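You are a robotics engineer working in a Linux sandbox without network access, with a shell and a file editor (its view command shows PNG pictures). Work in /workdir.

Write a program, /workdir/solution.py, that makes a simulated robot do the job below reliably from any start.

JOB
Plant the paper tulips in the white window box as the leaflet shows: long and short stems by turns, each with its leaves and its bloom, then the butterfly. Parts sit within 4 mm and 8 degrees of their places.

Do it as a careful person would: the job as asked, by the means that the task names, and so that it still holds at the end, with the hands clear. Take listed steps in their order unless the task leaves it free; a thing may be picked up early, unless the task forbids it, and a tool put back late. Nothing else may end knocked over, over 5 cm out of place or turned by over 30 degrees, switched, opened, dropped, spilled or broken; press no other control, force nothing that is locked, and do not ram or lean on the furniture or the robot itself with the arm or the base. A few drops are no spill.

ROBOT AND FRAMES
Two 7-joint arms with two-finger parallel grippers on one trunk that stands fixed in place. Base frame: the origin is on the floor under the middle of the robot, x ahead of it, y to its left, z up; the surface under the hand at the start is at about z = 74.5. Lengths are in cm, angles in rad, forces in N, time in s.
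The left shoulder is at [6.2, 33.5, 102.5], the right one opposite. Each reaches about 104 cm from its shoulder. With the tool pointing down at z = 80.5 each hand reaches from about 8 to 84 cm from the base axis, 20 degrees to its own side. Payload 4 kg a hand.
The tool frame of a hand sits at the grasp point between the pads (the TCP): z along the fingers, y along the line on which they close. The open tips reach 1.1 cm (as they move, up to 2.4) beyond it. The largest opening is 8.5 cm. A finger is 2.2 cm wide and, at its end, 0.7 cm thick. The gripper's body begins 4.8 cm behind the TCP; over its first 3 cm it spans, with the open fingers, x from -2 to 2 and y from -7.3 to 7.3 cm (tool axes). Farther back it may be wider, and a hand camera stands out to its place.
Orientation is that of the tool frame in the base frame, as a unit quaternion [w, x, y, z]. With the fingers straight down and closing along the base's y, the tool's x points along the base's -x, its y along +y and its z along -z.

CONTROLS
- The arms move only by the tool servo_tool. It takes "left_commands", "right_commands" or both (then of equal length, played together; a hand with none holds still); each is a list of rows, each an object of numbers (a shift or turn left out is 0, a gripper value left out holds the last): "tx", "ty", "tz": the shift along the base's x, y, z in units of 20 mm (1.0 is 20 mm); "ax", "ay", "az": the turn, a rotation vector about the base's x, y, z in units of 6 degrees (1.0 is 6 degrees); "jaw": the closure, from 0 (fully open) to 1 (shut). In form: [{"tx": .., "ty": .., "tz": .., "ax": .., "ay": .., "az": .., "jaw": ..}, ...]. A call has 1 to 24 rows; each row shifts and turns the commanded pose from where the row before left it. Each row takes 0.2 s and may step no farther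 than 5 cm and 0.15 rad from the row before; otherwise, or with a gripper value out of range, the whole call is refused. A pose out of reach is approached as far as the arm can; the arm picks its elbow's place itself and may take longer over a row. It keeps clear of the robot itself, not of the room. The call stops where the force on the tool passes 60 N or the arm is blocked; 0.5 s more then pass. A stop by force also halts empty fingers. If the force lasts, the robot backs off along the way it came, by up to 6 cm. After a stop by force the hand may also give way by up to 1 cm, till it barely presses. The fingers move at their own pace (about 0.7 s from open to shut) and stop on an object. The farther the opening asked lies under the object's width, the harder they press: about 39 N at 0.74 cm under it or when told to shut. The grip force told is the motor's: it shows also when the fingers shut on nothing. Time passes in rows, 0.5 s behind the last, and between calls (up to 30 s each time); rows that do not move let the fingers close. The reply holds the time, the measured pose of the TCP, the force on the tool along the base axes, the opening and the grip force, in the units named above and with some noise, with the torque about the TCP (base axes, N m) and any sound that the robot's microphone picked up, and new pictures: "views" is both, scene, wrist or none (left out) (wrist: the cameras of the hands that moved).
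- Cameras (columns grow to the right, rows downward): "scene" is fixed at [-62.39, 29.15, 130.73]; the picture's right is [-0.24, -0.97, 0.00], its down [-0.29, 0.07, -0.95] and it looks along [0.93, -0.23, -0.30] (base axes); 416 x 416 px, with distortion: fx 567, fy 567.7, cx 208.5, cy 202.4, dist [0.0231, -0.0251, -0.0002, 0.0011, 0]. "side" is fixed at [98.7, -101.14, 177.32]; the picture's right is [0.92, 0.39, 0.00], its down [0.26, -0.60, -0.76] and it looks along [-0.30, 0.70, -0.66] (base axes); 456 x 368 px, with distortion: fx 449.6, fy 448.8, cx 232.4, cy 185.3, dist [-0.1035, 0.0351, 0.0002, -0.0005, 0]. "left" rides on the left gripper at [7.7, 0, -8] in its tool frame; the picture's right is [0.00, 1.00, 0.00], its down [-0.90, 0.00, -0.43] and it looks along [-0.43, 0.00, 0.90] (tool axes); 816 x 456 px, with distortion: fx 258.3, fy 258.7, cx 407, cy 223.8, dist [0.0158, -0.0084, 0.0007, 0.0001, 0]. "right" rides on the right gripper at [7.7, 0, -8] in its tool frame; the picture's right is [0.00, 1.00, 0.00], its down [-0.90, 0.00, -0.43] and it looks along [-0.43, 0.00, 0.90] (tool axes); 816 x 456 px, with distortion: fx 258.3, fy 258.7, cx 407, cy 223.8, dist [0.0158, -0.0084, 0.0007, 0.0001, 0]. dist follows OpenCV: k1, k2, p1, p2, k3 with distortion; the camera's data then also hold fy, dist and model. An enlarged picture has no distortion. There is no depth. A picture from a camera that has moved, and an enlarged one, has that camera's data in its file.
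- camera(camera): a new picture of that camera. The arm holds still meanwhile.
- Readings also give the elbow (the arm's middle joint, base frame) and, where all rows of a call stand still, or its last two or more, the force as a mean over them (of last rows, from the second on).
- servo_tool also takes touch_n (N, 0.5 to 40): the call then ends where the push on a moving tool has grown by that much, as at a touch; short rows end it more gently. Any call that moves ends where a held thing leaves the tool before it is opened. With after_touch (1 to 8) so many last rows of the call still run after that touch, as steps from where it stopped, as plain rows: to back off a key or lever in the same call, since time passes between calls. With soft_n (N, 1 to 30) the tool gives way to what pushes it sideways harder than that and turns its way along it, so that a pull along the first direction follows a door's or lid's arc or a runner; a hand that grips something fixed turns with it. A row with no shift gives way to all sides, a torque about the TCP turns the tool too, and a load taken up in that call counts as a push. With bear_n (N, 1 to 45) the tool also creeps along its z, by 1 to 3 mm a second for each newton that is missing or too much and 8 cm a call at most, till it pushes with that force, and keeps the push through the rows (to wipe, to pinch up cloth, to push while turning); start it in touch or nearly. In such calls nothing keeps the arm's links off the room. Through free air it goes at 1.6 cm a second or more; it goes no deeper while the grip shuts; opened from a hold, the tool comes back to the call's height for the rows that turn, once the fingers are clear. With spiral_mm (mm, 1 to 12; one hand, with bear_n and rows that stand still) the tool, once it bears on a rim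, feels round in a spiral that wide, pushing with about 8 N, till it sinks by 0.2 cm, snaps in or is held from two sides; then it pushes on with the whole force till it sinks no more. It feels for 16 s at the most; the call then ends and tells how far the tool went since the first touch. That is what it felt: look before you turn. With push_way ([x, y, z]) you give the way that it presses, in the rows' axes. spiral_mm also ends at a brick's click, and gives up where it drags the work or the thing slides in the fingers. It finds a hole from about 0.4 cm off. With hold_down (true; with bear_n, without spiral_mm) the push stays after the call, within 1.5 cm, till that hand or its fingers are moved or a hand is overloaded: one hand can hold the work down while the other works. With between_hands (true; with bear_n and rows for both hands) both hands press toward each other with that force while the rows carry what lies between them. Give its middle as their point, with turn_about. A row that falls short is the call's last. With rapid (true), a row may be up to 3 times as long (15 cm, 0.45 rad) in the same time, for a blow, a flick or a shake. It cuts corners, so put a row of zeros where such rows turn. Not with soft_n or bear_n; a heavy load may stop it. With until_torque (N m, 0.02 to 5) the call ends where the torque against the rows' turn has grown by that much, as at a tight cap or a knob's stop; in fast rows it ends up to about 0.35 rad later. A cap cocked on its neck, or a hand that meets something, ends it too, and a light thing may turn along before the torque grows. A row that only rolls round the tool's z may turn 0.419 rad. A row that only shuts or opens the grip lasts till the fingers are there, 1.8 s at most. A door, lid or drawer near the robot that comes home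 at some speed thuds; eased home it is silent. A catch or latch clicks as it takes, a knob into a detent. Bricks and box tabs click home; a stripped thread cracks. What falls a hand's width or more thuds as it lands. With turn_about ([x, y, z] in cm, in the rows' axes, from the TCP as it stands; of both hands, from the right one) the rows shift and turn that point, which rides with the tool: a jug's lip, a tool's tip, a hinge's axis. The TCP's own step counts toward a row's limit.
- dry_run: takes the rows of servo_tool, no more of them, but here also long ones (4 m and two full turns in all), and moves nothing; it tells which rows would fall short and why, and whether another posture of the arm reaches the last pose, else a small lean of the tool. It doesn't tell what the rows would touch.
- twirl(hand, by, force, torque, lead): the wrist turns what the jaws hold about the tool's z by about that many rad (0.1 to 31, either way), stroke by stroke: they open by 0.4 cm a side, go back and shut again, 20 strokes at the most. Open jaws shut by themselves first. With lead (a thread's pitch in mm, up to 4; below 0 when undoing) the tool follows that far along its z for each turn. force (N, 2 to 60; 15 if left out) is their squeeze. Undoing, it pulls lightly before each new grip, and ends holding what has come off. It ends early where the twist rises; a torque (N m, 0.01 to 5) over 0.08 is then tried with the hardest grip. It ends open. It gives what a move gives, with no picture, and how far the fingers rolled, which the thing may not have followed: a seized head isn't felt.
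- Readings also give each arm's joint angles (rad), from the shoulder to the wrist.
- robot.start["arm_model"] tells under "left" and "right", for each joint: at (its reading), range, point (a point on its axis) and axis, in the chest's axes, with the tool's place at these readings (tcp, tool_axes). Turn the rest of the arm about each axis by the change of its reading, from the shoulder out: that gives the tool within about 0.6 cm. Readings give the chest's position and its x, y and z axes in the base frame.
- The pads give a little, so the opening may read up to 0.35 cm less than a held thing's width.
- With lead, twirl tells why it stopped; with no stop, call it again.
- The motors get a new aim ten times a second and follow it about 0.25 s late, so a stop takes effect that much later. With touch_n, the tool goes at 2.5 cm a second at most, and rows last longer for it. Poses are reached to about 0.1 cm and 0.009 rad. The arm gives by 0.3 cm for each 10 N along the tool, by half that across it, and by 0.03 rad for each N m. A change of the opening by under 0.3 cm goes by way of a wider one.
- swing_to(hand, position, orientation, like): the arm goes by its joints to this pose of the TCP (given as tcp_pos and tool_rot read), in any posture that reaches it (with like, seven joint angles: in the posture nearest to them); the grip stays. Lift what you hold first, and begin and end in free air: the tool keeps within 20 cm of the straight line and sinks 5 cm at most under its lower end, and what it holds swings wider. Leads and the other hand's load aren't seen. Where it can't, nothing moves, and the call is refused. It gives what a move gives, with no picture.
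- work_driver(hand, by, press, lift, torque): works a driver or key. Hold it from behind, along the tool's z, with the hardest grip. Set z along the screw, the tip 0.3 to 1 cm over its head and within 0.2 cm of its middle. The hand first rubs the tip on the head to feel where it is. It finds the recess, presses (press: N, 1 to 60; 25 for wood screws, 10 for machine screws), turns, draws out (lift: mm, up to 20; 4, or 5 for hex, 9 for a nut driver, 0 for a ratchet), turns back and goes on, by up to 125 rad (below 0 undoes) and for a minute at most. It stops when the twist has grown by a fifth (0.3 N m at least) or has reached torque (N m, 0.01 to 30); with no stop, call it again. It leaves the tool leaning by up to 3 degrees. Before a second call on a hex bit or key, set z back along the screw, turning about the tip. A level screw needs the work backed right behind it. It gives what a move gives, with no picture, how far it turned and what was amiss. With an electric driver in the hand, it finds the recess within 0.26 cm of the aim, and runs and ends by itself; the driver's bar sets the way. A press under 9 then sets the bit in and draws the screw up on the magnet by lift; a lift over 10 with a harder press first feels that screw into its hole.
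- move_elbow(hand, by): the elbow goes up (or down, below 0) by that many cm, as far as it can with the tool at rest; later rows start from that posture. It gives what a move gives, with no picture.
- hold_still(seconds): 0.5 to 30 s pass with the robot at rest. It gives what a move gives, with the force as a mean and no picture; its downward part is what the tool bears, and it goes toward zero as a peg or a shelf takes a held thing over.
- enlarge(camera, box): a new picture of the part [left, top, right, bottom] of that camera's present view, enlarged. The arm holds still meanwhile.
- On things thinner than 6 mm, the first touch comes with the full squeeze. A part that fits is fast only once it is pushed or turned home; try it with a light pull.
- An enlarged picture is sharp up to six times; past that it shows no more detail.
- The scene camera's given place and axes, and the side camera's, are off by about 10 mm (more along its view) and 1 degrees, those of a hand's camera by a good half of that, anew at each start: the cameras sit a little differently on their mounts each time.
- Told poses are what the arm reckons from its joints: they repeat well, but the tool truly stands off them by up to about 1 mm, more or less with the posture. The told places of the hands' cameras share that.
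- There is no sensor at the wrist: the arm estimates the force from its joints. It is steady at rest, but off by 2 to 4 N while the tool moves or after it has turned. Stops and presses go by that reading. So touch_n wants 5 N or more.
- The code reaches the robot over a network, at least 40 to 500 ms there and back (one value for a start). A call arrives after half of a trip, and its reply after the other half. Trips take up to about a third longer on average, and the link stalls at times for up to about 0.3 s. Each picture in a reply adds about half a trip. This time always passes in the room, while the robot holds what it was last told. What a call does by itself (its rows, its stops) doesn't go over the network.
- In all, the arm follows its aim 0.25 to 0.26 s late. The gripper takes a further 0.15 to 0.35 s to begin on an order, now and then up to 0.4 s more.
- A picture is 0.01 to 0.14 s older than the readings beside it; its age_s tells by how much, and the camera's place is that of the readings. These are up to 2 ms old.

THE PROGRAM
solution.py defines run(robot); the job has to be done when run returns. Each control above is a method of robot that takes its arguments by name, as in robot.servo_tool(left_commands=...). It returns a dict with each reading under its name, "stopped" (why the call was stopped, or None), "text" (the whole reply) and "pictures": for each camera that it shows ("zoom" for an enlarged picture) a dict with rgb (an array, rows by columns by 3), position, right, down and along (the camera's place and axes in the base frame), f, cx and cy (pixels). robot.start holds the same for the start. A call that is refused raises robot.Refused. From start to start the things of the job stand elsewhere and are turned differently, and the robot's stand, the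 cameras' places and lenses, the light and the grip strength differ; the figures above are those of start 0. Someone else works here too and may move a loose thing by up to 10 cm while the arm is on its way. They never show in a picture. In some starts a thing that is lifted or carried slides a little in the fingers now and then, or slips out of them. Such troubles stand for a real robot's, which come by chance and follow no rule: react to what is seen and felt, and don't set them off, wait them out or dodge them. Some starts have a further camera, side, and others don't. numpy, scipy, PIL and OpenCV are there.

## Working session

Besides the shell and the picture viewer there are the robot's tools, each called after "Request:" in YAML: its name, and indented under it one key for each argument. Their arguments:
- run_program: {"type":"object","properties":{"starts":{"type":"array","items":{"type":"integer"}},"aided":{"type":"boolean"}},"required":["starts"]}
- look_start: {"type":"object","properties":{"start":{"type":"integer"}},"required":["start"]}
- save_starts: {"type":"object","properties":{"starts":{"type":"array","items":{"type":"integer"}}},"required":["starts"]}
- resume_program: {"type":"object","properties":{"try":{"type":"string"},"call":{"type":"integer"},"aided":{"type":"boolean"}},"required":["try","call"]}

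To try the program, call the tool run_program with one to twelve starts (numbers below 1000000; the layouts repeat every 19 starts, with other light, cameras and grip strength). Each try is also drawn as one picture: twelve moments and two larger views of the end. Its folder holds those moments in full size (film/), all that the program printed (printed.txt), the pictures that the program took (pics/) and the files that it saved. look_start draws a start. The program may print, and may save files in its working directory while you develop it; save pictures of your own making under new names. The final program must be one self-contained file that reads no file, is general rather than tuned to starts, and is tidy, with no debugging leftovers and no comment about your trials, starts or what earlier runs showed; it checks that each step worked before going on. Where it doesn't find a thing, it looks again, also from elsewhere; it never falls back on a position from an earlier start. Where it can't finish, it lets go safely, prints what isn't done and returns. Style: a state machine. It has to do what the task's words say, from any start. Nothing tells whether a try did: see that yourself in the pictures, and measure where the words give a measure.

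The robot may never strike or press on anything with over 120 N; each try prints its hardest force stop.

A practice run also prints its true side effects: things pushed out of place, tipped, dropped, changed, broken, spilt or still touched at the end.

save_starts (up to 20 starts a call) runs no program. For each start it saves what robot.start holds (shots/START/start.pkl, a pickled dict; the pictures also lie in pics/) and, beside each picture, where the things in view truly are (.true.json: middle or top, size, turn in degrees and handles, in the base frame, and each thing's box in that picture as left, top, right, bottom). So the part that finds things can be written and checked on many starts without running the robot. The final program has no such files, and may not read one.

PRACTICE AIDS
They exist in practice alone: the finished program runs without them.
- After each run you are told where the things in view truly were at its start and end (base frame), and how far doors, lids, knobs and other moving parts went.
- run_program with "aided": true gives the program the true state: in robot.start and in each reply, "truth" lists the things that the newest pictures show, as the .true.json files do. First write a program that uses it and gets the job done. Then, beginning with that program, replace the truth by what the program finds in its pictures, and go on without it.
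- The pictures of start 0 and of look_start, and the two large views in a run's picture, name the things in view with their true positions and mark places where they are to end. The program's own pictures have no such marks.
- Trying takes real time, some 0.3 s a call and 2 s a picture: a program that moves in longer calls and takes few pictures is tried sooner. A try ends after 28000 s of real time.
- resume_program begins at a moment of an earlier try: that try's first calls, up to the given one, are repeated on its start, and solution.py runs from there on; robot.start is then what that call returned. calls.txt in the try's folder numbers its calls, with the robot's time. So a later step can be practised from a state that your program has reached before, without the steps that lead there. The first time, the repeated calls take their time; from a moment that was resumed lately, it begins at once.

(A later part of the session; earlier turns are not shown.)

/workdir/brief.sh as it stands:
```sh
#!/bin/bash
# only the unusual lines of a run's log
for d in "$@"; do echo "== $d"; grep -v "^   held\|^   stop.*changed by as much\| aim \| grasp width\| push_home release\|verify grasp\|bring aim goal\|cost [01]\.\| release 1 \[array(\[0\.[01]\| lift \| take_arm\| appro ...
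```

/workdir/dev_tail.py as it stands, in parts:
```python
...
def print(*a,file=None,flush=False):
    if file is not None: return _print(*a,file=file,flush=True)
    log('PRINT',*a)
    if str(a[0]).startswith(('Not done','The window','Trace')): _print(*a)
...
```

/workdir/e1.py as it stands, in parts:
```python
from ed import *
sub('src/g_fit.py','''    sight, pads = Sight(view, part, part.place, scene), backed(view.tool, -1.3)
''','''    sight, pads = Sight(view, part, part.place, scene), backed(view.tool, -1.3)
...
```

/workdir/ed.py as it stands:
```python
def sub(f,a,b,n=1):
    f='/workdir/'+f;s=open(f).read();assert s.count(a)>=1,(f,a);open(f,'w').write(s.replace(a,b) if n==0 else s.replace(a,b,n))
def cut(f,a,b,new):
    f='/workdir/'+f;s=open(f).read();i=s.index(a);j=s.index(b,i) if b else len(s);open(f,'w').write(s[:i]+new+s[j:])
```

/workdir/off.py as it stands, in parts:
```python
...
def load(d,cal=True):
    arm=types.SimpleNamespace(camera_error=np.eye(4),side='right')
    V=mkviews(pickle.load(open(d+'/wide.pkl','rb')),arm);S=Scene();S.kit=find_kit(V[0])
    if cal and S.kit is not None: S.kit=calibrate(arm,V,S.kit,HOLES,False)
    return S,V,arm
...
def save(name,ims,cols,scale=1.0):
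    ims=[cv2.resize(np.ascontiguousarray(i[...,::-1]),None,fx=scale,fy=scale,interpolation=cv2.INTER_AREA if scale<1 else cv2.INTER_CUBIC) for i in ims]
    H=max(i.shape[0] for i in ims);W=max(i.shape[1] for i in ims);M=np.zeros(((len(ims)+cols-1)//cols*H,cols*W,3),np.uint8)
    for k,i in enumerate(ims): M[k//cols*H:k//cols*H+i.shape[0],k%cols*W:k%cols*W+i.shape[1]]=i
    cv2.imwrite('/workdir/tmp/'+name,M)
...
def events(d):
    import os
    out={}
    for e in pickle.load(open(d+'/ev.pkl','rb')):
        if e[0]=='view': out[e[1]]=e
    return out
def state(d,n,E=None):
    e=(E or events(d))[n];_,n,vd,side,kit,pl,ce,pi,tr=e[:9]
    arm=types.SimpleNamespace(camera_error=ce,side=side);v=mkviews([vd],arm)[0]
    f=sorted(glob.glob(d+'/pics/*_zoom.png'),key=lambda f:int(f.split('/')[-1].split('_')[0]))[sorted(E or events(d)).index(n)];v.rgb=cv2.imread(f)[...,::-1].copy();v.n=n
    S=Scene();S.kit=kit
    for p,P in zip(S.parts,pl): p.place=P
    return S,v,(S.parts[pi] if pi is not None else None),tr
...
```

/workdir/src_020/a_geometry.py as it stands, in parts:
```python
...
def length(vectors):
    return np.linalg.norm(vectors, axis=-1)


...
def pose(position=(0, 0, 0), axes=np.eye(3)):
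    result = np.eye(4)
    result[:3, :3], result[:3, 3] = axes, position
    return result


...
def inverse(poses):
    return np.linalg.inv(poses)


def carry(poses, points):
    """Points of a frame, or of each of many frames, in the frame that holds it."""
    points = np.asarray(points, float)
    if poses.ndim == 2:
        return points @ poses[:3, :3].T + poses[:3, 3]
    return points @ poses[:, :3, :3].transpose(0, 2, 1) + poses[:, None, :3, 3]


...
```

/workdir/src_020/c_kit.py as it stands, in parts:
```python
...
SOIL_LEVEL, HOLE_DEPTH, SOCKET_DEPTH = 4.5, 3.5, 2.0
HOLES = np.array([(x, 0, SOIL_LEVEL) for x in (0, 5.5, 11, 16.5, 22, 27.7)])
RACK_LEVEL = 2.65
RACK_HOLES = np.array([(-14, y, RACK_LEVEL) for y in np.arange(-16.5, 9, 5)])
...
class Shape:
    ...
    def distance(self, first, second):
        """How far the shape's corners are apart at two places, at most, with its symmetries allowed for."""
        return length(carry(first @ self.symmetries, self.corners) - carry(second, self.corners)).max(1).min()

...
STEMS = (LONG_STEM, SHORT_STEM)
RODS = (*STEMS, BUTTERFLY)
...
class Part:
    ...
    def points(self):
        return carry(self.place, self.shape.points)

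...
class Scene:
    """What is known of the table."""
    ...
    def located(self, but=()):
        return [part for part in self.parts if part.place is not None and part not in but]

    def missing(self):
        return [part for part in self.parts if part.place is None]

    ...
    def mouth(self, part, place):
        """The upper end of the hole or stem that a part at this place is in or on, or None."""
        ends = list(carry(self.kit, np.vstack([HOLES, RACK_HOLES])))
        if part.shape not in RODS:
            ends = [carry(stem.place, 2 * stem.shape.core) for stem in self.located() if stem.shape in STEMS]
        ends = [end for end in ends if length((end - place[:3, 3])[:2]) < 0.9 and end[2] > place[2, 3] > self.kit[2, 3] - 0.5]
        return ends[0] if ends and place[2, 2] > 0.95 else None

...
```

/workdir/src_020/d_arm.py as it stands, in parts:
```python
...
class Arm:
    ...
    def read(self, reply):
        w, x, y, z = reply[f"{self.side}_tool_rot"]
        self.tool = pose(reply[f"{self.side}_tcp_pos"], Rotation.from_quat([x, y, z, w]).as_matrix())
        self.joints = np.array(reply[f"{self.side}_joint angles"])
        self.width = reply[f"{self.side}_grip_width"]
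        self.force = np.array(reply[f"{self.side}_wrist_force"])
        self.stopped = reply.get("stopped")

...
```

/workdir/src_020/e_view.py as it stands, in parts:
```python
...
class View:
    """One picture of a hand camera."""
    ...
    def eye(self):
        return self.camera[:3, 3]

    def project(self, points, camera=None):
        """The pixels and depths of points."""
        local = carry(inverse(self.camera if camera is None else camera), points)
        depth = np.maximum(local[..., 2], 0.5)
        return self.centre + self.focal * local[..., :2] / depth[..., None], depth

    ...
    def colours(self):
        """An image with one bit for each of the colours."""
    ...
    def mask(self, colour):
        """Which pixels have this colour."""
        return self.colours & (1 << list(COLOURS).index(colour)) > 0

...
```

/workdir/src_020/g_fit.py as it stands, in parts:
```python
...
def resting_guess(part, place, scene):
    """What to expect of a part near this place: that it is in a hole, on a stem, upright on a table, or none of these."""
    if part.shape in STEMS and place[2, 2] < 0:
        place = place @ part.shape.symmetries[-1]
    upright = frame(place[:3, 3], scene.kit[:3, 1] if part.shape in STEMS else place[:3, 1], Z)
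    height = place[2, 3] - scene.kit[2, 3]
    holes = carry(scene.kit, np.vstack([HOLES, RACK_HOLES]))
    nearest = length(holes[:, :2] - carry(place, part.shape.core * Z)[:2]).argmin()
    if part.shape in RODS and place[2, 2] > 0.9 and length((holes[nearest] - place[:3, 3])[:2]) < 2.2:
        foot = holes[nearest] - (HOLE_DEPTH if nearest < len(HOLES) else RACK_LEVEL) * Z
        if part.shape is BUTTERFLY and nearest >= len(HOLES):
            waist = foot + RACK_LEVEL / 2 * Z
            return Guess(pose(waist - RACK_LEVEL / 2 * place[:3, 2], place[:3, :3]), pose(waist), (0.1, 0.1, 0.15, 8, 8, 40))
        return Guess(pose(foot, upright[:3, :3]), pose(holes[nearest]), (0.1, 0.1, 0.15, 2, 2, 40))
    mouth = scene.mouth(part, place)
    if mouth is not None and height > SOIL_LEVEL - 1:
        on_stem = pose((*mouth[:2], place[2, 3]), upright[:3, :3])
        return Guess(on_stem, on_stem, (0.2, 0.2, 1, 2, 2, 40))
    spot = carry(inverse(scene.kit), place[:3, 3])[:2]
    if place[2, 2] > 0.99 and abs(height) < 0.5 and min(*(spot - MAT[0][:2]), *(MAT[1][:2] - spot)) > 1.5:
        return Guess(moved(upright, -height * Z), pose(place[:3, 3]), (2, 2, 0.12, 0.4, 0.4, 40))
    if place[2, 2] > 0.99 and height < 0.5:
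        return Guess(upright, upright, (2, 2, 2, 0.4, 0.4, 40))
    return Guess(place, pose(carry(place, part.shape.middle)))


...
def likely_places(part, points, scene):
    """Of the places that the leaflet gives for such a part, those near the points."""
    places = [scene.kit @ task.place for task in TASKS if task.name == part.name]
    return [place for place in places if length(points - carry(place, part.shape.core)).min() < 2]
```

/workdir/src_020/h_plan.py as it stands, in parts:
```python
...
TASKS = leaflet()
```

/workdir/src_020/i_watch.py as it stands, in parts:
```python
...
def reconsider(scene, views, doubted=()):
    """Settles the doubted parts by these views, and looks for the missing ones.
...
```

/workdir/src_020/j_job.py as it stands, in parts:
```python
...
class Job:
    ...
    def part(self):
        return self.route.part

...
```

View /workdir/runs/020_start40/film.png

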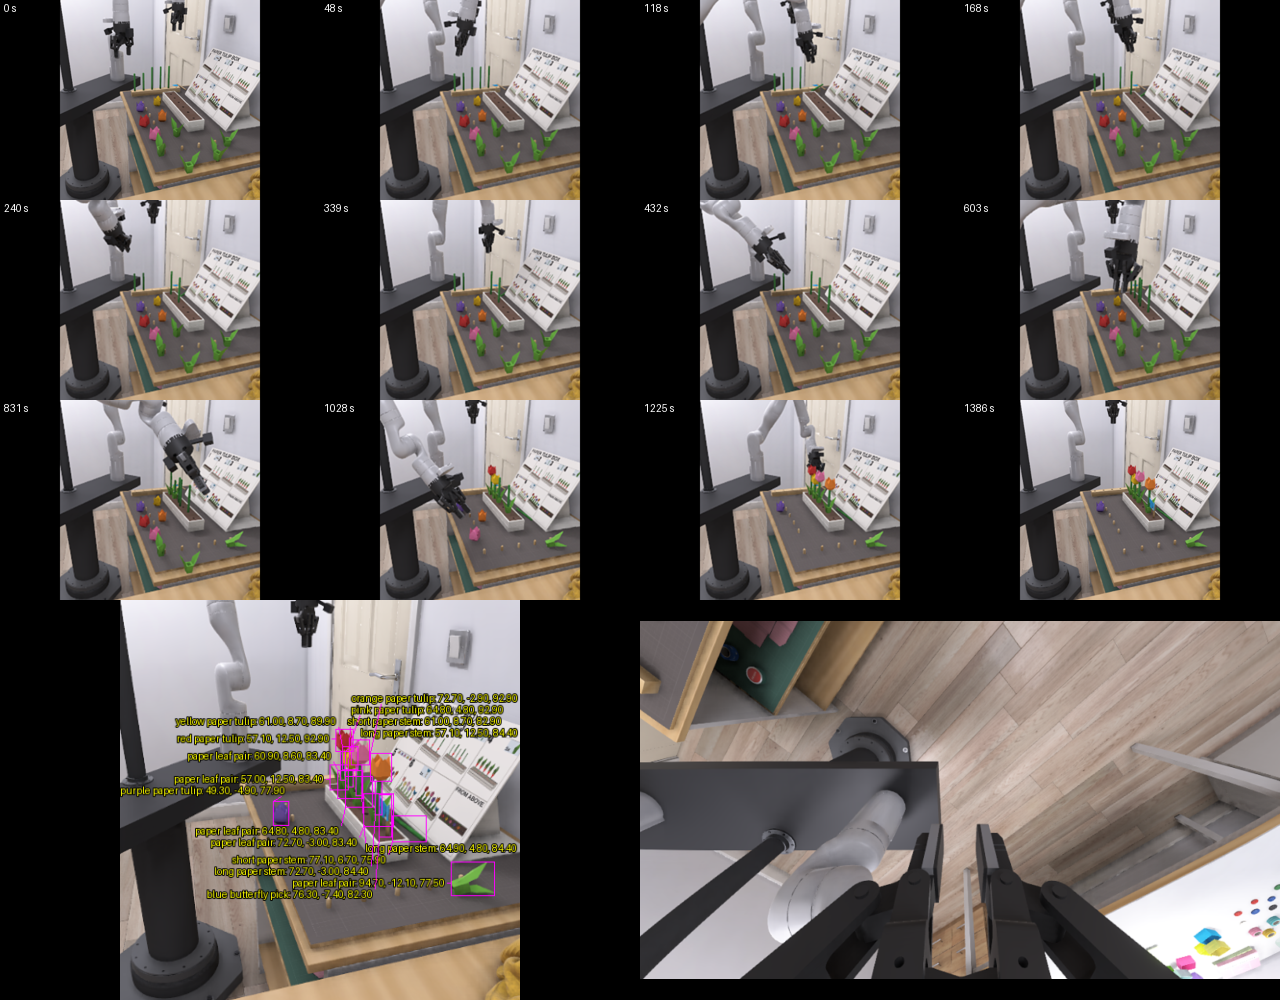

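```bash
cd /workdir && cat > t64.py <<'EOF'
exec(open('off.py').read())
d='runs/020_start40';E=events(d)
ns=[n for n in sorted(E) if 240<n<=276];print(ns)
ims=[]
for n in ns:
    S,v,p,tr=state(d,n,E)
    im=v.rgb.copy()
    for q,c in (((18.3,9.9,0.5),(255,0,0)),((16.5,0,14),(0,0,255))):
        cv2.circle(im,tuple(np.round(v.project(carry(S.kit,q))[0]).astype(int).tolist()),14,c,1)
    cv2.putText(im,str(n),(5,25),0,.8,(255,255,0),2);ims.append(im)
save('a.png',ims,3,.62)
print([t for t in (tr['things'] if isinstance(tr,dict) else tr) if 'short' in t['name']])
EOF
python t64.py
```

```text
[243, 245, 247, 250, 252, 254, 258, 261, 263, 265, 267, 270, 272, 274, 276]
[{'name': 'short paper stem', 'centre': [61.0, 8.7, 82.9], 'size': [1.0, 1.0, 13.0], 'yaw': -38.0, 'tilt': 0, 'foot_top_z': [76.4, 89.4]}, {'name': 'short paper stem', 'centre': [67.2, 0.8, 86.4], 'size': [1.0, 1.0, 13.0], 'yaw': -44.0, 'tilt': 0, 'foot_top_z': [79.9, 92.9]}]
```

View /workdir/tmp/a.png

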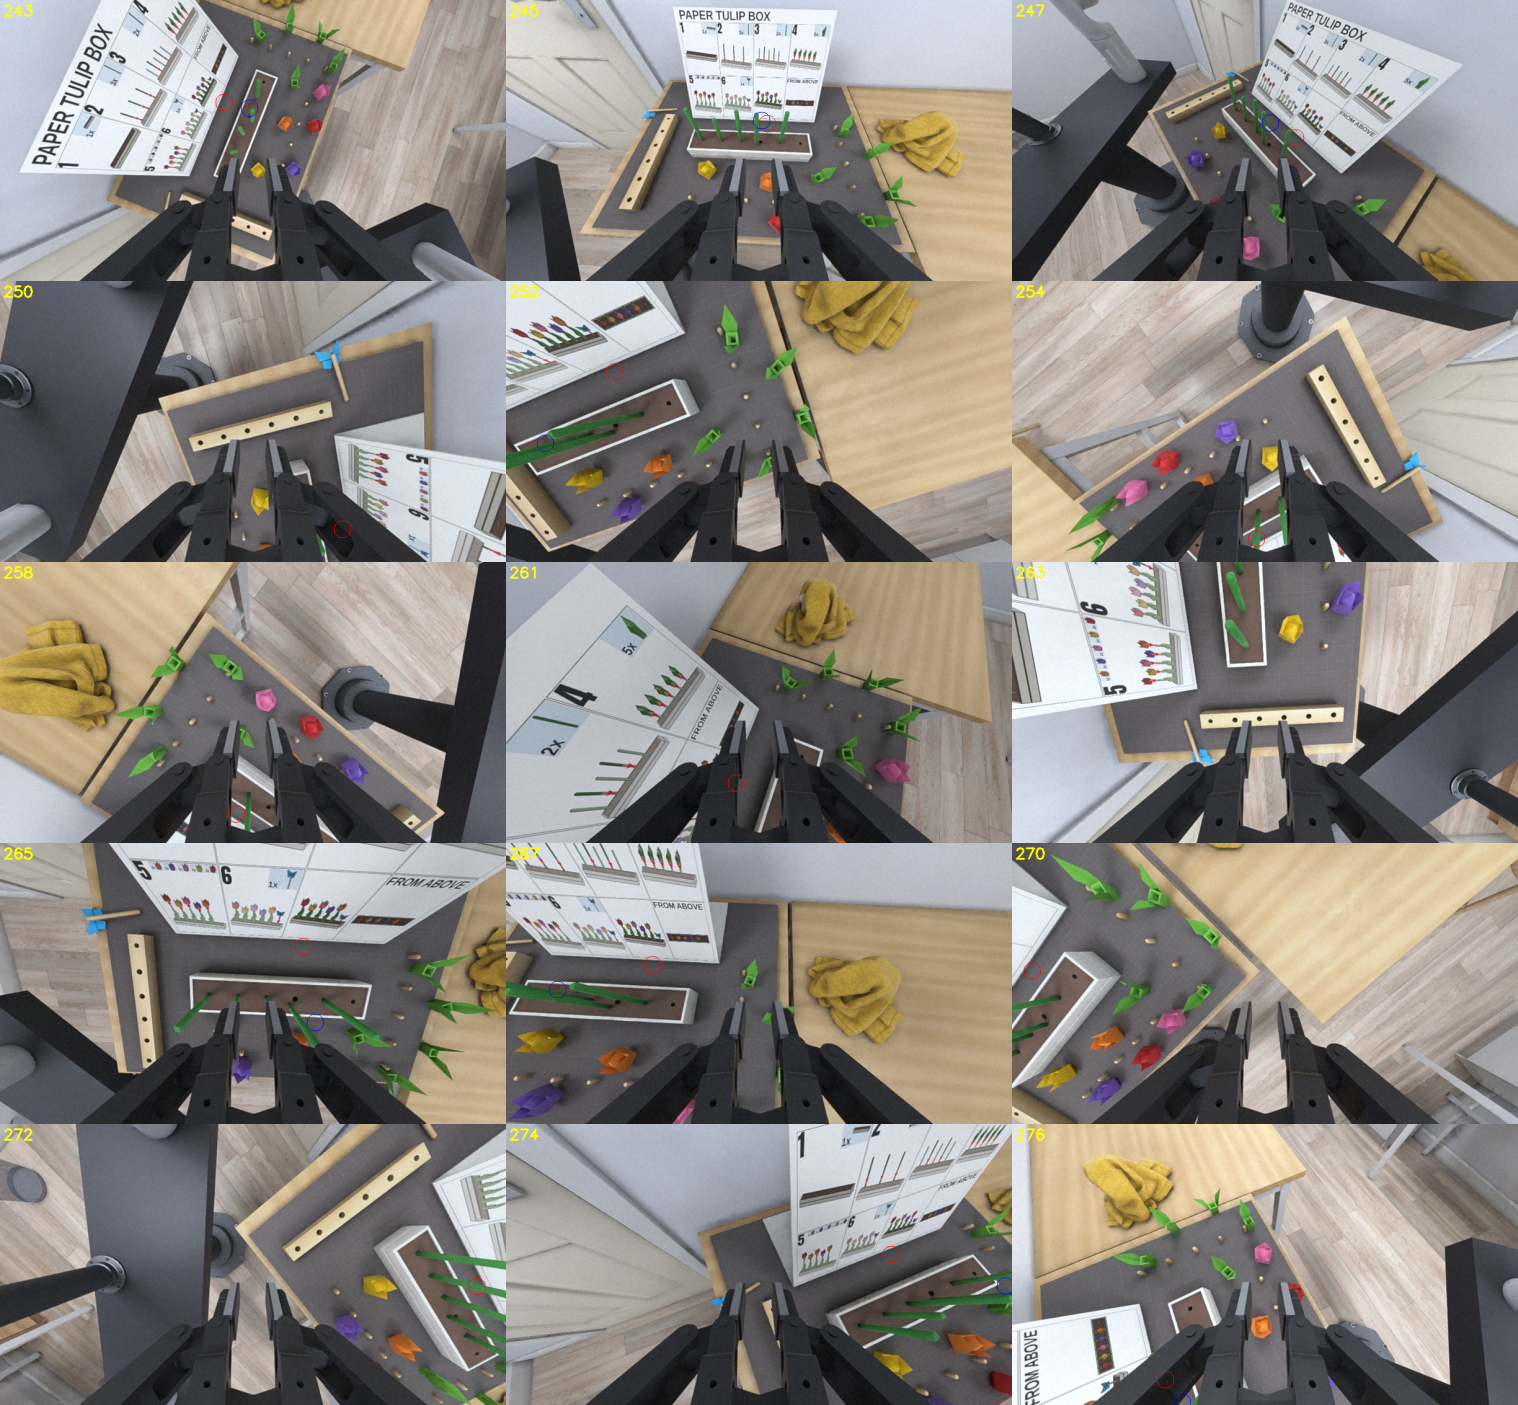

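```bash
cd /workdir && cat > /tmp/e2.py <<'EOF'
from ed import *
sub('src/g_fit.py','''    if part.shape in RODS and place[2, 2] > 0.9 and length((holes[nearest] - place[:3, 3])[:2]) < 2.2:
''','''    sunk = place[2, 3] < holes[nearest, 2] - 1
    if part.shape in RODS and place[2, 2] > 0.9 and sunk and length((holes[nearest] - place[:3, 3])[:2]) < 2.2:
''')
sub('src/g_fit.py','''    """Of the places that the leaflet gives for such a part, those near the points."""
    places = [scene.kit @ task.place for task in TASKS if task.name == part.name]
''','''    """Of the places that the leaflet gives for such a part, and of the holes for a stem, those near the points."""
    places = [scene.kit @ task.place for task in TASKS if task.name == part.name]
    if part.shape in STEMS:
        places = [scene.kit @ pose(foot) for foot in (*(HOLES - HOLE_DEPTH * Z), *(RACK_HOLES - RACK_LEVEL * Z))]
''')
sub('src/c_kit.py','''< 0.9 and end[2] > place[2, 3] > self.kit[2, 3] - 0.5]''','''< 0.9 and end[2] - 0.3 > place[2, 3] > self.kit[2, 3] - 0.5]''')
EOF
PYTHONPATH=. python /tmp/e2.py; cat > t65.py <<'EOF'
exec(open('off.py').read())
d='runs/020_start40';E=events(d)
for a,b in ((240,247),(240,258),(250,276)):
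    ns=[n for n in sorted(E) if a<n<=b]
    S,_,p,tr=state(d,ns[0],E);V=[state(d,n,E)[1] for n in ns]
    reconsider(S,V,[p] if p.place is not None else [])
    print(ns,p.place is not None and (carry(inverse(S.kit),p.middle),p.middle,p.place[2,2],len(p.sights)))
EOF
OMP_NUM_THREADS=1 python t65.py; ls t*.py | tr '\n' ' '; grep -l "reconsider\|search(" t*.py
```

```text
[243, 245, 247] (array([15.44, -1.09, 10.99]), array([67.1 ,  0.97, 86.39]), np.float64(0.9999920059845371), 3)
[243, 245, 247, 250, 252, 254, 258] (array([15.43, -1.11, 11.  ]), array([67.08,  0.97, 86.39]), np.float64(0.9999937181487035), 4)
[252, 254, 258, 261, 263, 265, 267, 270, 272, 274, 276] (array([15.44, -1.11, 11.06]), array([67.08,  0.95, 86.46]), np.float64(0.99999710070508), 5)
t1.py t10.py t11.py t12.py t13.py t14.py t15.py t16.py t17.py t18.py t19.py t2.py t20.py t21.py t22.py t23.py t24.py t25.py t26.py t27.py t28.py t29.py t3.py t30.py t31.py t32.py t33.py t34.py t35.py t4.py t40.py t41.py t42.py t43.py t44.py t45.py t46.py t47.py t48.py t49.py t5.py t50.py t51.py t52.py t53.py t54.py t55.py t56.py t57.py t58.py t59.py t6.py t60.py t61.py t62.py t63.py t64.py t65.py t7.py t8.py t9.py tri.py t18.py
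t2.py
t4.py
t45.py
t46.py
t51.py
t59.py
t62.py
t65.py
```

```bash
cd /workdir && cat > t66.py <<'EOF'
"""survey regression: dirs"""
exec(open('off.py').read())
for d in sys.argv[1:]:
    E=events(d);ns=sorted(E);k=next(i for i,n in enumerate(ns) if any(P is not None for P in E[n][5]))
    S0,v0,_,_=state(d,ns[k],E)
    V=[state(d,n,E)[1] for n in ns[:k]]
    for v in V: v.arm=types.SimpleNamespace(camera_error=E[ns[k]][6],side='right')
    if E[ns[k]][3]!='right': print(d,'left first');continue
    S=Scene();S.kit=S0.kit;t0=time.process_time();reconsider(S,V)
    worst=max(min(p.shape.distance(p.place,q.place) for q in S0.located() if q.name==p.name) for p in S.located())
    print(d,len(V),'missing',[p.name for p in S.missing()],[p.name for p in S0.missing()],'worst %.2f'%worst,'cpu %.0f'%(time.process_time()-t0),flush=True)
EOF
export OMP_NUM_THREADS=1; (timeout 560 python t66.py runs/019_start2[0-5] runs/020_start3[78] > /tmp/o1 2>&1 & timeout 560 python t66.py runs/019_start2[789] runs/019_start3[12] runs/020_start4[12] > /tmp/o2 2>&1; wait); cat /tmp/o1 /tmp/o2
```

```text
runs/019_start20 13 missing [] [] worst 10.47 cpu 47
runs/019_start21 13 missing [] [] worst 0.00 cpu 50
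runs/019_start22 13 missing [] [] worst 10.44 cpu 65
runs/019_start23 13 missing [] [] worst 10.04 cpu 68
runs/019_start25 13 missing [] [] worst 10.44 cpu 53
runs/020_start37 13 missing [] [] worst 10.46 cpu 41
runs/020_start38 13 missing [] [] worst 0.00 cpu 52
runs/019_start27 13 missing [] [] worst 10.50 cpu 47
runs/019_start28 13 missing [] [] worst 10.49 cpu 63
runs/019_start29 13 missing [] [] worst 10.05 cpu 61
runs/019_start31 13 missing [] [] worst 10.05 cpu 55
runs/019_start32 13 missing [] [] worst 10.05 cpu 56
runs/020_start41 13 missing [] [] worst 10.39 cpu 64
runs/020_start42 13 missing [] [] worst 10.45 cpu 54
```

```bash
cd /workdir && W=170 ./brief.sh runs/020_start38 runs/020_start39 runs/020_start41 runs/020_start42 | grep -v "refused\|PRINT"
```

```text
== runs/020_start38
5 50s survey missing [] kit [57.24  5.39 75.29] -45.11 cam [ 0.24 -0.35 -0.84] [ 0.07  0.   -0.27] cpu 59
   FORCED DROP long stem [-0.  -0.  23.7]
45 101s choose -> inspect [('long stem', array([ 0. , -0. , 16.1]))] 
45 111s inspect missing [] 
170 326s release 1 [array([0.  , 0.37])] err [ 0.12 -0.   -0.11] tilt 0.0/0 yaw -45/-45.0 
173 326s choose leaf pair [47.8  5.3  2.7] cost 2.5 right w 2.55 tilt 41 az 20 up 1.00 
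198 366s choose leaf pair [33.8 -9.1  2.8] cost 2.7 right w 2.55 tilt 54 az 16 up 1.00 
199 369s verify choose err [ 0.12 -0.13 -0.01] tilt 0.1/0 yaw 61/61.0 
200 369s choose -> inspect [('red bloom', array([ 25.4, -11.3,   2.4]))] 
200 395s inspect missing [] 
212 395s choose leaf pair [33.8 -9.2  2.9] cost 2.7 right w 2.55 tilt 54 az 16 up 1.00 
237 435s choose leaf pair [39.8 16.5  2.7] cost 3.2 right w 2.55 tilt 41 az 73 up 1.00 
   FORCED DROP leaf pair [35.1  9.1 15.7]
246 454s bring SETBACK stopped on the way (forced drop)
252 459s choose -> inspect [('leaf pair', array([36. , 11.7, 12.7]))] 
252 472s inspect missing [] 
261 472s choose -> inspect [('leaf pair', array([39.5, 11. ,  1.2]))] 
261 492s inspect missing [] 
271 492s choose leaf pair [39.5 11.   1.1] cost 8.3 right w 0.8419326210993057 tilt 39 az 75 RESCUE up 0.11 
280 512s bring put_down stage [33.3  3.2  1.8] up 0.11 tilt 39 az 29 
282 520s release 0 [] err [-1.02 -0.05 -0.94] tilt 83.5/85 yaw 109/-76.0 
285 520s choose -> inspect [('leaf pair', array([36. ,  2.5,  0.3]))] 
285 531s inspect missing [] 
292 531s choose -> inspect [('leaf pair', array([37. ,  3.6,  0.9]))] 
292 540s inspect missing [] 
299 540s choose leaf pair [37.   3.4  1.2] cost 7.6 right w 1.0525234836627426 tilt 55 az 105 RESCUE up 0.06 
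308 559s bring put_down stage [33.3  1.8  2. ] up 0.06 tilt 28 az 112 
310 566s release 0 [] err [-0.78 -0.18  0.53] tilt 86.7/85 yaw 133/-35.0 
313 566s choose -> inspect [('leaf pair', array([36.4,  2.4,  1.8]))] 
313 575s inspect missing [] 
320 575s choose leaf pair [37.2  3.1  0.9] cost 18.6 right w 0.7 tilt 35 az 29 up 0.09 cpu 25
   sound 331 ['heard: thud']
   FORCED DROP leaf pair [35.9  2.8 15.2]
329 620s bring SETBACK stopped on the way (forced drop)
335 624s choose -> inspect [('leaf pair', array([34.7,  0.5, 13.1]))] 
335 635s inspect missing [] cpu 4
342 635s choose -> inspect [('leaf pair', array([35.9,  1.2,  1.2]))] 
342 670s inspect missing [] 
352 670s choose leaf pair [35.9  1.1  1. ] cost 7.2 right w 0.6549438685241962 tilt 24 az 45 RESCUE up 0.07 
362 700s bring put_down stage [ 23.8 -11.2   1.9] up 0.07 tilt 10 az 27 
364 707s release 0 [] err [ 0.52 -0.36 -0.34] tilt 86.3/85 yaw -170/-7.0 
367 707s choose -> inspect [('leaf pair', array([26.1, -9.5,  0.9]))] 
367 736s inspect missing [] 
380 736s choose leaf pair [25.6 -9.6  1.3] cost 8.7 right w 0.7 tilt 9 az -156 up 0.07 cpu 26
396 803s release 1 [] err [ 0.05 -0.02 -0.11] tilt 0.2/0 yaw -109/72.0 
   stop 435 the held thing left the tool; the comman [60.72  1.22 94.68] [-0.3  0.4  1.8]
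   FORCED DROP yellow bloom [ 5.4 -0.5 19.4]
438 864s choose -> inspect [('yellow bloom', array([ 5.5, -0. , 17.9]))] 
438 884s inspect missing [] cpu 6
531 1014s choose butterfly [-18.1   9.6   0.8] cost 15.0 left w 0.8 tilt 20 az -50 up 0.10 cpu 29
558 1109s insert try_again left [0.   0.04 3.38] f [-0.1  0.7 -1.6] 
582 1138s release 0 [] err [-0.1  -0.4   0.03] tilt 7.9/1 yaw 180/4.0 
585 1138s choose -> inspect [('butterfly', array([-13.3,  -7.1,   7.1]))] 
585 1176s inspect missing [] cpu 8
615 1218s insert try_again left [-0.03 -0.    4.23] f [ 0.6  0.1 -2.4] 
628 1234s choose -> inspect [('long stem', array([11., -0.,  9.])), ('long stem', array([22., -0.,  9.])), ('long stem', array([ 0. , -0. ,  9.1])), ('short stem', array(
628 1279s inspect missing [] cpu 10
646 1279s choose -> finish [] 
== runs/020_start39
5 68s survey missing [] kit [60.56  9.09 75.42] -44.99 cam [ 0.12 -0.01 -0.73] [-0.12  0.1  -0.28] cpu 57
31 68s choose leaf pair [17.9  7.1  2.8] cost 6.5 right w 0.7 tilt 25 az 40 CLEAR up 1.00 cpu 21
45 126s release 1 [] err [-0.08  0.07  0.03] tilt 0.1/0 yaw -136/-136.0 
48 126s choose butterfly [8.4 7.2 0.8] cost 16.2 left w 0.8 tilt 33 az -23 CLEAR up 0.11 cpu 8
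79 212s release 1 [] err [ 0.03 -0.11  0.05] tilt 84.4/85 yaw 79/-101.0 
82 212s choose -> inspect [('butterfly', array([26. , -9.5,  0.7]))] 
82 223s inspect missing [] 
146 344s release 1 [array([0., 0.])] err [-0.08  0.03  0.01] tilt 0.0/0 yaw -60/-46.0 
205 460s release 1 [array([0.  , 0.07])] err [-0.14  0.09  0.01] tilt 0.0/0 yaw -45/134.0 
   FORCED DROP leaf pair [12.9 -9.4 11.6]
240 526s bring SETBACK stopped on the way (forced drop)
246 530s choose -> inspect [('leaf pair', array([10.4, -9.3,  8.5]))] 
246 541s inspect missing [] 
253 541s choose purple bloom [ 2.  -9.9  2.5] cost 5.3 right w 3.55 tilt 45 az 47 CLEAR up 1.00 cpu 6
267 578s release 1 [] err [-0.12  0.07  0.05] tilt 0.0/0 yaw -78/-79.0 
270 578s choose leaf pair [ 8.8 -9.4  1.9] cost 2.1 right w 2.55 tilt 9 az 176 up 0.34 
   sound 284 ['heard: thud']
   FORCED DROP leaf pair [ 8.1 -9.4 28.5]
282 609s bring SETBACK stopped on the way (forced drop)
288 613s choose -> inspect [('leaf pair', array([ 8.8, -9.3, 24.9]))] 
288 625s inspect missing [] 
295 625s choose leaf pair [ 6.3 -9.3  2. ] cost 3.4 right w 2.55 tilt 17 az 124 up 0.35 
   FORCED DROP leaf pair [ 5.6 -9.7 13.5]
305 652s bring SETBACK stopped on the way (forced drop)
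311 656s choose -> inspect [('leaf pair', array([ 6.4, -8.9, 10. ]))] 
311 687s inspect missing [] 
344 730s choose leaf pair [48.4 -5.   2.8] cost 6.9 right w 0.7 tilt 36 az 61 up 1.00 cpu 25
358 785s release 1 [] err [0.   0.07 0.03] tilt 0.0/0 yaw -19/161.0 
381 827s choose leaf pair [39.2 16.3  2.8] cost 7.0 right w 0.7 tilt 48 az 56 up 1.00 cpu 25
395 888s release 1 [] err [ 0.02  0.1  -0.  ] tilt 0.1/0 yaw -18/162.0 
464 1002s choose red bloom [ 20.5 -15.    2.4] cost 2.3 right w 3.55 tilt 29 az 0 up 1.00 
   FORCED DROP red bloom [ 0.1 -0.9 25.9]
476 1034s bring SETBACK stopped on the way (forced drop)
482 1038s choose -> inspect [('red bloom', array([ 0.9, -0.9, 24.7]))] 
482 1058s inspect missing [] 
492 1058s choose red bloom [ 2.9 -7.1  2.7] cost 11.4 right w 3.55 tilt 30 az 120 up -1.00 cpu 6
507 1104s release 1 [] err [-0.02  0.01 -0.05] tilt 87.1/87 yaw -179/-179.0 
510 1104s choose -> inspect [('red bloom', array([ -6. , -10.4,   1.6]))] 
510 1120s inspect missing [] 
522 1131s verify choose err [-6.8   3.39  0.1 ] tilt 84.8/87 yaw -179/179.0 
523 1131s choose -> inspect [('red bloom', array([ -6.1, -10.4,   1.8]))] 
523 1142s inspect missing [] 
530 1142s choose red bloom [ 0.9 -8.   1.8] cost 9.6 right w 3.55 tilt 18 az 137 up 0.06 cpu 4
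544 1183s release 1 [] err [ 0.19 -0.2  -0.05] tilt 86.9/87 yaw 47/-133.0 
547 1183s choose -> inspect [('red bloom', array([ -6.1, -10.5,   1.6]))] 
547 1214s inspect missing [] 
635 1362s choose butterfly [26.  -9.5  0.7] cost 10.0 right w 0.8 tilt 49 az 34 up 0.10 cpu 22
651 1420s release 1 [] err [-0.05  0.03 -0.04] tilt 5.1/3 yaw -149/30.0 
673 1461s choose -> inspect [('long stem', array([11. , -0. ,  9.1])), ('long stem', array([22. , -0. ,  9.1])), ('long stem', array([ 0., -0.,  9.])), ('short stem', arr
673 1504s inspect missing [] cpu 7
691 1504s choose -> finish [] 
== runs/020_start41
5 70s survey missing [] kit [64.26 -1.64 75.36] -90.00 cam [-0.23  0.05  0.09] [-0.4  -0.68  0.64] cpu 67
55 132s choose -> inspect [('purple bloom', array([  6.1, -11.7,   2.4]))] 
55 160s inspect missing [] 
   sound 98 ['heard: thud']
   FORCED DROP long stem [ 5.8 -3.3 31.9]
96 217s bring SETBACK stopped on the way (forced drop)
102 221s choose -> inspect [('long stem', array([ 5.7, -3. , 24.4]))] 
102 237s inspect missing [] 
   FORCED DROP short stem [ -3.8 -11.1  21. ]
164 329s bring SETBACK stopped on the way (forced drop)
170 332s choose -> inspect [('short stem', array([ -3.9, -11. ,  14.7]))] 
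170 354s inspect missing [] cpu 4
187 354s choose -> inspect [('yellow bloom', array([-5.3, -9.6,  2.5]))] 
187 373s inspect missing [] cpu 4
201 373s choose short stem [ -0.7 -10.3   0.7] cost 5.3 right w 1.0 tilt 25 az 67 up 0.01 
   noway 0 201
319 598s choose leaf pair [33.9  0.5  2.9] cost 2.6 right w 2.55 tilt 15 az 100 up 1.00 
   FORCED DROP leaf pair [28.7 -1.6 20. ]
332 626s bring SETBACK stopped on the way (forced drop)
338 630s choose -> inspect [('leaf pair', array([28.7,  0.3, 16.8]))] 
338 651s inspect missing [] 
348 651s choose leaf pair [25.1  1.4  5.5] cost 8.5 right w 0.7 tilt 9 az -76 up 0.09 cpu 24
362 709s release 1 [] err [ 0.1  -0.03 -0.07] tilt 0.2/0 yaw 26/26.0 
388 747s choose yellow bloom [-3.9 -6.4  1.6] cost 9.2 right w 3.55 tilt 15 az 61 up 0.01 cpu 5
403 790s release 1 [] err [-0.14  0.13 -0.09] tilt 87.1/87 yaw -42/137.0 
406 790s choose -> inspect [('yellow bloom', array([ 34. , -10.4,   1.6]))] 
406 814s inspect missing [] cpu 4
   sound 473 ['heard: thud']
   FORCED DROP red bloom [ 7.4 -3.8 23.9]
471 907s bring SETBACK stopped on the way (forced drop)
477 910s choose -> inspect [('red bloom', array([ 7.2, -3.6, 22.7]))] 
477 930s inspect missing [] 
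487 930s choose red bloom [  8.3 -12.2   2.8] cost 9.8 right w 3.55 tilt 59 az 82 up -1.00 cpu 6
503 974s release 1 [] err [-0.09  0.12 -0.16] tilt 86.8/87 yaw -47/47.0 
506 974s choose -> inspect [('red bloom', array([ 34.1, -10.5,   1.6]))] 
506 1001s inspect missing [] 
583 1105s release 1 [array([0.  , 0.23])] err [ 0.05 -0.04 -0.03] tilt 0.0/0 yaw -90/-92.0 
586 1105s choose butterfly [-18.1  -6.8   0.7] cost 16.1 left w 0.8 tilt 19 az -40 up 0.12 cpu 25
618 1206s release 0 [] err [ 0.07  0.19 -0.17] tilt 7.6/2 yaw -15/165.0 
621 1206s choose -> inspect [('butterfly', array([-15.1,  -6.2,   6.9]))] 
621 1234s inspect missing [] 
   noway 1 658
710 1361s choose -> inspect [('long stem', array([11. , -0. ,  9.1])), ('long stem', array([22. ,  0. ,  9.2])), ('long stem', array([ 0. , -0. ,  9.1])), ('short stem', 
710 1420s inspect missing [] cpu 9
731 1420s choose -> finish [] 
== runs/020_start42
5 85s survey missing [] kit [60.71  2.04 75.42] -44.96 cam [-0.28  0.16  0.59] [-0.05 -0.31 -0.09] cpu 60
   FORCED DROP short stem [ 5.5 -0.  20.8]
104 268s choose -> inspect [('short stem', array([ 5.5, -0. , 14.5]))] 
104 281s inspect missing [] 
203 479s choose leaf pair [37.4  6.7  2.8] cost 7.0 right w 0.7 tilt 48 az 92 up 1.00 cpu 25
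   FORCED DROP leaf pair [ 21.4 -13.4   9.2]
213 534s bring SETBACK stopped on the way (forced drop)
227 555s release 0 [] err [-0.56 -1.52  1.66] tilt 2.1/0 yaw 163/-14.0 
230 555s choose -> inspect [('leaf pair', array([ 20.8, -10.6,   4.4]))] 
230 582s inspect missing [] 
261 628s choose leaf pair [47.3 15.1  2.8] cost 7.7 right w 2.55 tilt 67 az 69 up 1.00 cpu 25
   FORCED DROP leaf pair [36.1  1.3 11.4]
275 695s bring SETBACK stopped on the way (forced drop)
281 700s choose -> inspect [('leaf pair', array([36. ,  4.3,  9.2]))] 
281 743s inspect missing [] cpu 4
293 743s choose leaf pair [35.5  5.5  1.8] cost 10.6 right w 2.55 tilt 27 az 35 up 0.35 cpu 24
307 806s release 1 [] err [0.18 0.06 0.02] tilt 0.0/0 yaw -18/-18.0 
   FORCED DROP red bloom [-1.2 -0.  21.7]
455 1102s choose butterfly [-12.   15.1   0.8] cost 12.4 right w 0.8 tilt 38 az 30 up 0.08 cpu 30
477 1198s release 1 [] err [ 0.09  0.05 -0.04] tilt 3.5/2 yaw -135/45.0 
500 1246s choose -> inspect [('long stem', array([11., -0.,  9.])), ('long stem', array([ 0., -0.,  9.])), ('long stem', array([22., -0.,  9.])), ('short stem', array([ 5
500 1312s inspect missing [] cpu 9
521 1312s choose -> finish [] 
```

```bash
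cd /workdir && cat >> t66.py <<'EOF'
    for p in S.located():
        if min(p.shape.distance(p.place,q.place) for q in S0.located() if q.name==p.name)>.3: print('   ',p.name,carry(inverse(S.kit),p.place[:3,3]),p.place[2,2])
EOF
export OMP_NUM_THREADS=1; (timeout 560 python t66.py runs/019_start20  > /tmp/o1 2>&1 & timeout 560 python t66.py runs/019_start29 > /tmp/o2 2>&1; wait); cat /tmp/o1 /tmp/o2
```

```text
runs/019_start20 13 missing [] [] worst 10.47 cpu 53
    long stem [-14.02 -16.5    0.  ] 0.9999953516584272
    long stem [-13.99 -11.51   0.  ] 0.9999972379917056
    short stem [-13.97  -6.52   2.91] 0.9999827070916754
    short stem [-13.95  -1.52   2.91] 0.9999568635939051
runs/019_start29 13 missing [] [] worst 10.05 cpu 53
    long stem [-14.01 -16.5    0.  ] 0.9999990505582503
    short stem [-13.97  -6.49   2.92] 0.9999890051976743
```

```bash
cd /workdir && cat > /tmp/e3.py <<'EOF'
from ed import *
sub('src/g_fit.py','''    sunk = place[2, 3] < holes[nearest, 2] - 1
    if part.shape in RODS and place[2, 2] > 0.9 and sunk and length((holes[nearest] - place[:3, 3])[:2]) < 2.2:
''','''    sunk = place[2, 3] < holes[nearest, 2] - 1
    if part.shape in RODS and place[2, 2] > 0.9 and length((holes[nearest] - place[:3, 3])[:2]) < (2.2 if sunk else 0.55):
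''')
EOF
PYTHONPATH=. python /tmp/e3.py; export OMP_NUM_THREADS=1; python t65.py;  (timeout 540 python t66.py runs/019_start2[0-5] runs/020_start3[78] > /tmp/o1 2>&1 & timeout 540 python t66.py runs/019_start2[789] runs/019_start3[12] runs/020_start4[12] > /tmp/o2 2>&1; wait); cat /tmp/o1 /tmp/o2
```

```text
[243, 245, 247] (array([15.43, -1.07, 10.99]), array([67.1 ,  0.99, 86.39]), np.float64(0.9999914179272351), 3)
[243, 245, 247, 250, 252, 254, 258] (array([15.43, -1.11, 11.  ]), array([67.08,  0.97, 86.39]), np.float64(0.9999937181487035), 4)
[252, 254, 258, 261, 263, 265, 267, 270, 272, 274, 276] (array([15.44, -1.11, 11.06]), array([67.08,  0.95, 86.46]), np.float64(0.99999710070508), 5)
runs/019_start20 13 missing [] [] worst 0.00 cpu 42
runs/019_start21 13 missing [] [] worst 0.00 cpu 49
runs/019_start22 13 missing [] [] worst 0.00 cpu 67
runs/019_start23 13 missing [] [] worst 0.00 cpu 63
runs/019_start25 13 missing [] [] worst 0.00 cpu 55
runs/020_start37 13 missing [] [] worst 0.00 cpu 53
runs/020_start38 13 missing [] [] worst 0.00 cpu 52
runs/019_start27 13 missing [] [] worst 0.00 cpu 44
runs/019_start28 13 missing [] [] worst 0.00 cpu 67
runs/019_start29 13 missing [] [] worst 0.00 cpu 66
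runs/019_start31 13 missing [] [] worst 0.00 cpu 55
runs/019_start32 13 missing [] [] worst 0.00 cpu 53
runs/020_start41 13 missing [] [] worst 0.00 cpu 51
runs/020_start42 13 missing [] [] worst 0.00 cpu 54
```

Request:
save_starts:
  starts: [1000,1001,1002,1003,1004,1005,1006,1007,1008,1009,1010,1011,1012,1013,1014,1015,1016,1017,1018,1019]

```text
shots/1000: start.pkl, pics/000_scene.true.json, pics/000_right.true.json, pics/000_left.true.json, pics/000_side.true.json
shots/1001: start.pkl, pics/000_scene.true.json, pics/000_right.true.json, pics/000_left.true.json, pics/000_side.true.json
shots/1002: start.pkl, pics/000_scene.true.json, pics/000_right.true.json, pics/000_left.true.json, pics/000_side.true.json
shots/1003: start.pkl, pics/000_scene.true.json, pics/000_right.true.json, pics/000_left.true.json, pics/000_side.true.json
shots/1004: start.pkl, pics/000_scene.true.json, pics/000_right.true.json, pics/000_left.true.json, pics/000_side.true.json
shots/1005: start.pkl, pics/000_scene.true.json, pics/000_right.true.json, pics/000_left.true.json, pics/000_side.true.json
shots/1006: start.pkl, pics/000_scene.true.json, pics/000_right.true.json, pics/000_left.true.json, pics/000_side.true.json
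shots/1007: start.pkl, pics/000_scene.true.json, pics/000_right.true.json, pics/000_left.true.json, pics/000_side.true.json
shots/1008: start.pkl, pics/000_scene.true.json, pics/000_right.true.json, pics/000_left.true.json, pics/000_side.true.json
shots/1009: start.pkl, pics/000_scene.true.json, pics/000_right.true.json, pics/000_left.true.json, pics/000_side.true.json
shots/1010: start.pkl, pics/000_scene.true.json, pics/000_right.true.json, pics/000_left.true.json, pics/000_side.true.json
shots/1011: start.pkl, pics/000_scene.true.json, pics/000_right.true.json, pics/000_left.true.json, pics/000_side.true.json
shots/1012: start.pkl, pics/000_scene.true.json, pics/000_right.true.json, pics/000_left.true.json, pics/000_side.true.json
shots/1013: start.pkl, pics/000_scene.true.json, pics/000_right.true.json, pics/000_left.true.json, pics/000_side.true.json
shots/1014: start.pkl, pics/000_scene.true.json, pics/000_right.true.json, pics/000_left.true.json, pics/000_side.true.json
shots/1015: start.pkl, pics/000_scene.true.json, pics/000_right.true.json, pics/000_left.true.json, pics/000_side.true.json
shots/1016: start.pkl, pics/000_scene.true.json, pics/000_right.true.json, pics/000_left.true.json, pics/000_side.true.json
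shots/1017: start.pkl, pics/000_scene.true.json, pics/000_right.true.json, pics/000_left.true.json, pics/000_side.true.json
shots/1018: start.pkl, pics/000_scene.true.json, pics/000_right.true.json, pics/000_left.true.json, pics/000_side.true.json
shots/1019: start.pkl, pics/000_scene.true.json, pics/000_right.true.json, pics/000_left.true.json, pics/000_side.true.json
```

Request:
save_starts:
  starts: [1020,1021,1022,1023,1024,1025,1026,1027,1028,1029,1030,1031,1032,1033,1034,1035,1036,1037,1038,1039]

```text
shots/1020: start.pkl, pics/000_scene.true.json, pics/000_right.true.json, pics/000_left.true.json, pics/000_side.true.json
shots/1021: start.pkl, pics/000_scene.true.json, pics/000_right.true.json, pics/000_left.true.json, pics/000_side.true.json
shots/1022: start.pkl, pics/000_scene.true.json, pics/000_right.true.json, pics/000_left.true.json, pics/000_side.true.json
shots/1023: start.pkl, pics/000_scene.true.json, pics/000_right.true.json, pics/000_left.true.json, pics/000_side.true.json
shots/1024: start.pkl, pics/000_scene.true.json, pics/000_right.true.json, pics/000_left.true.json, pics/000_side.true.json
shots/1025: start.pkl, pics/000_scene.true.json, pics/000_right.true.json, pics/000_left.true.json, pics/000_side.true.json
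shots/1026: start.pkl, pics/000_scene.true.json, pics/000_right.true.json, pics/000_left.true.json, pics/000_side.true.json
shots/1027: start.pkl, pics/000_scene.true.json, pics/000_right.true.json, pics/000_left.true.json, pics/000_side.true.json
shots/1028: start.pkl, pics/000_scene.true.json, pics/000_right.true.json, pics/000_left.true.json, pics/000_side.true.json
shots/1029: start.pkl, pics/000_scene.true.json, pics/000_right.true.json, pics/000_left.true.json, pics/000_side.true.json
shots/1030: start.pkl, pics/000_scene.true.json, pics/000_right.true.json, pics/000_left.true.json, pics/000_side.true.json
shots/1031: start.pkl, pics/000_scene.true.json, pics/000_right.true.json, pics/000_left.true.json, pics/000_side.true.json
shots/1032: start.pkl, pics/000_scene.true.json, pics/000_right.true.json, pics/000_left.true.json, pics/000_side.true.json
shots/1033: start.pkl, pics/000_scene.true.json, pics/000_right.true.json, pics/000_left.true.json, pics/000_side.true.json
shots/1034: start.pkl, pics/000_scene.true.json, pics/000_right.true.json, pics/000_left.true.json, pics/000_side.true.json
shots/1035: start.pkl, pics/000_scene.true.json, pics/000_right.true.json, pics/000_left.true.json, pics/000_side.true.json
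shots/1036: start.pkl, pics/000_scene.true.json, pics/000_right.true.json, pics/000_left.true.json, pics/000_side.true.json
shots/1037: start.pkl, pics/000_scene.true.json, pics/000_right.true.json, pics/000_left.true.json, pics/000_side.true.json
shots/1038: start.pkl, pics/000_scene.true.json, pics/000_right.true.json, pics/000_left.true.json, pics/000_side.true.json
shots/1039: start.pkl, pics/000_scene.true.json, pics/000_right.true.json, pics/000_left.true.json, pics/000_side.true.json
```

```bash
cd /workdir; ls shots | wc -l; ls shots/1000/pics; python -c "
import json;d=json.load(open('shots/1000/pics/000_right.true.json'));print(d.keys());print(d['things'][:2])"; cat shots/1000/pics/000_right.json | head -40
```

```text
59
000_left.json
000_left.png
000_left.true.json
000_right.json
000_right.png
000_right.true.json
000_scene.json
000_scene.png
000_scene.true.json
000_side.json
000_side.png
000_side.true.json
dict_keys(['time_s', 'things'])
[{'name': 'long paper stem', 'centre': [46.1, 21.4, 83.4], 'size': [1.0, 1.0, 16.0], 'yaw': -45.0, 'tilt': 0, 'foot_top_z': [75.4, 91.4], 'box': [548, 207, 610, 254]}, {'name': 'paper leaf pair', 'centre': [75.4, -27.5, 78.9], 'size': [2.6, 7.0, 7.0], 'yaw': -106.0, 'tilt': 0, 'foot_top_z': [75.4, 82.4]}]
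{"position": [29.76, -3.1, 117.89], "right": [0.0001, 1.0, 0.0007], "down": [0.9025, -0.0004, 0.4306], "along": [0.4306, 0.0006, -0.9025], "f": 258.3, "cx": 407.0, "cy": 223.8, "fy": 258.7, "dist": [0.0158, -0.0084, 0.0007, 0.0001, 0], "model": "radial", "age_s": 0.019}
```

```bash
cd /workdir && cat > t67.py <<'EOF'
exec(open('off.py').read())
arm=types.SimpleNamespace(camera_error=np.eye(4),width=8.5)
rows=[];ims={}
for s in range(1000,1040):
  for side in ('right','left'):
    P=pickle.load(open(f'shots/{s}/start.pkl','rb'))['pictures'][side];v=View(P,arm)
    T=json.load(open(f'shots/{s}/pics/000_{side}.true.json'))['things']
    out={}
    for t in T:
        n=t['name'];col='green' if 'stem' in n or 'leaf' in n else n.split()[0]
        l,tp,r,b=t['box']
        if col=='green' and 'leaf' not in n or col=='blue' and 0: continue
        sub=v.colours[tp:b+1,l:r+1];m=v.mask(col)[tp:b+1,l:r+1]
        if m.size<150: continue
        out.setdefault(col,[]).append(m.mean())
        if col not in('green','blue'): ims.setdefault(col,[]).append((m.mean(),s,side,v.rgb[max(tp-4,0):b+5,max(l-4,0):r+5],v.mask(col)[max(tp-4,0):b+5,max(l-4,0):r+5]))
    g=v.rgb.reshape(-1,3).astype(float);br=g[g.mean(1)>np.percentile(g.mean(1),80)].mean(0)
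    if side=='right': print(s,br.round(),{k:round(float(np.median(x)),2) for k,x in out.items()})
L=[]
for col,x in ims.items():
    x.sort(key=lambda e:e[0])
    for e in x[:10]:
        a=cv2.resize(e[3],(110,110));b=cv2.resize(e[4].astype(np.uint8)*255,(110,110),interpolation=0)
        im=np.vstack([a,np.dstack([b]*3)]);cv2.putText(im,str(e[1])+e[2][0],(2,124),0,.45,(255,255,0),1);L.append(im)
save('a.png',L,10)
EOF
python t67.py
```

```text
Traceback (most recent call last):
  File "/workdir/t67.py", line 11, in <module>
    l,tp,r,b=t['box']
             ~^^^^^^^
KeyError: 'box'
```

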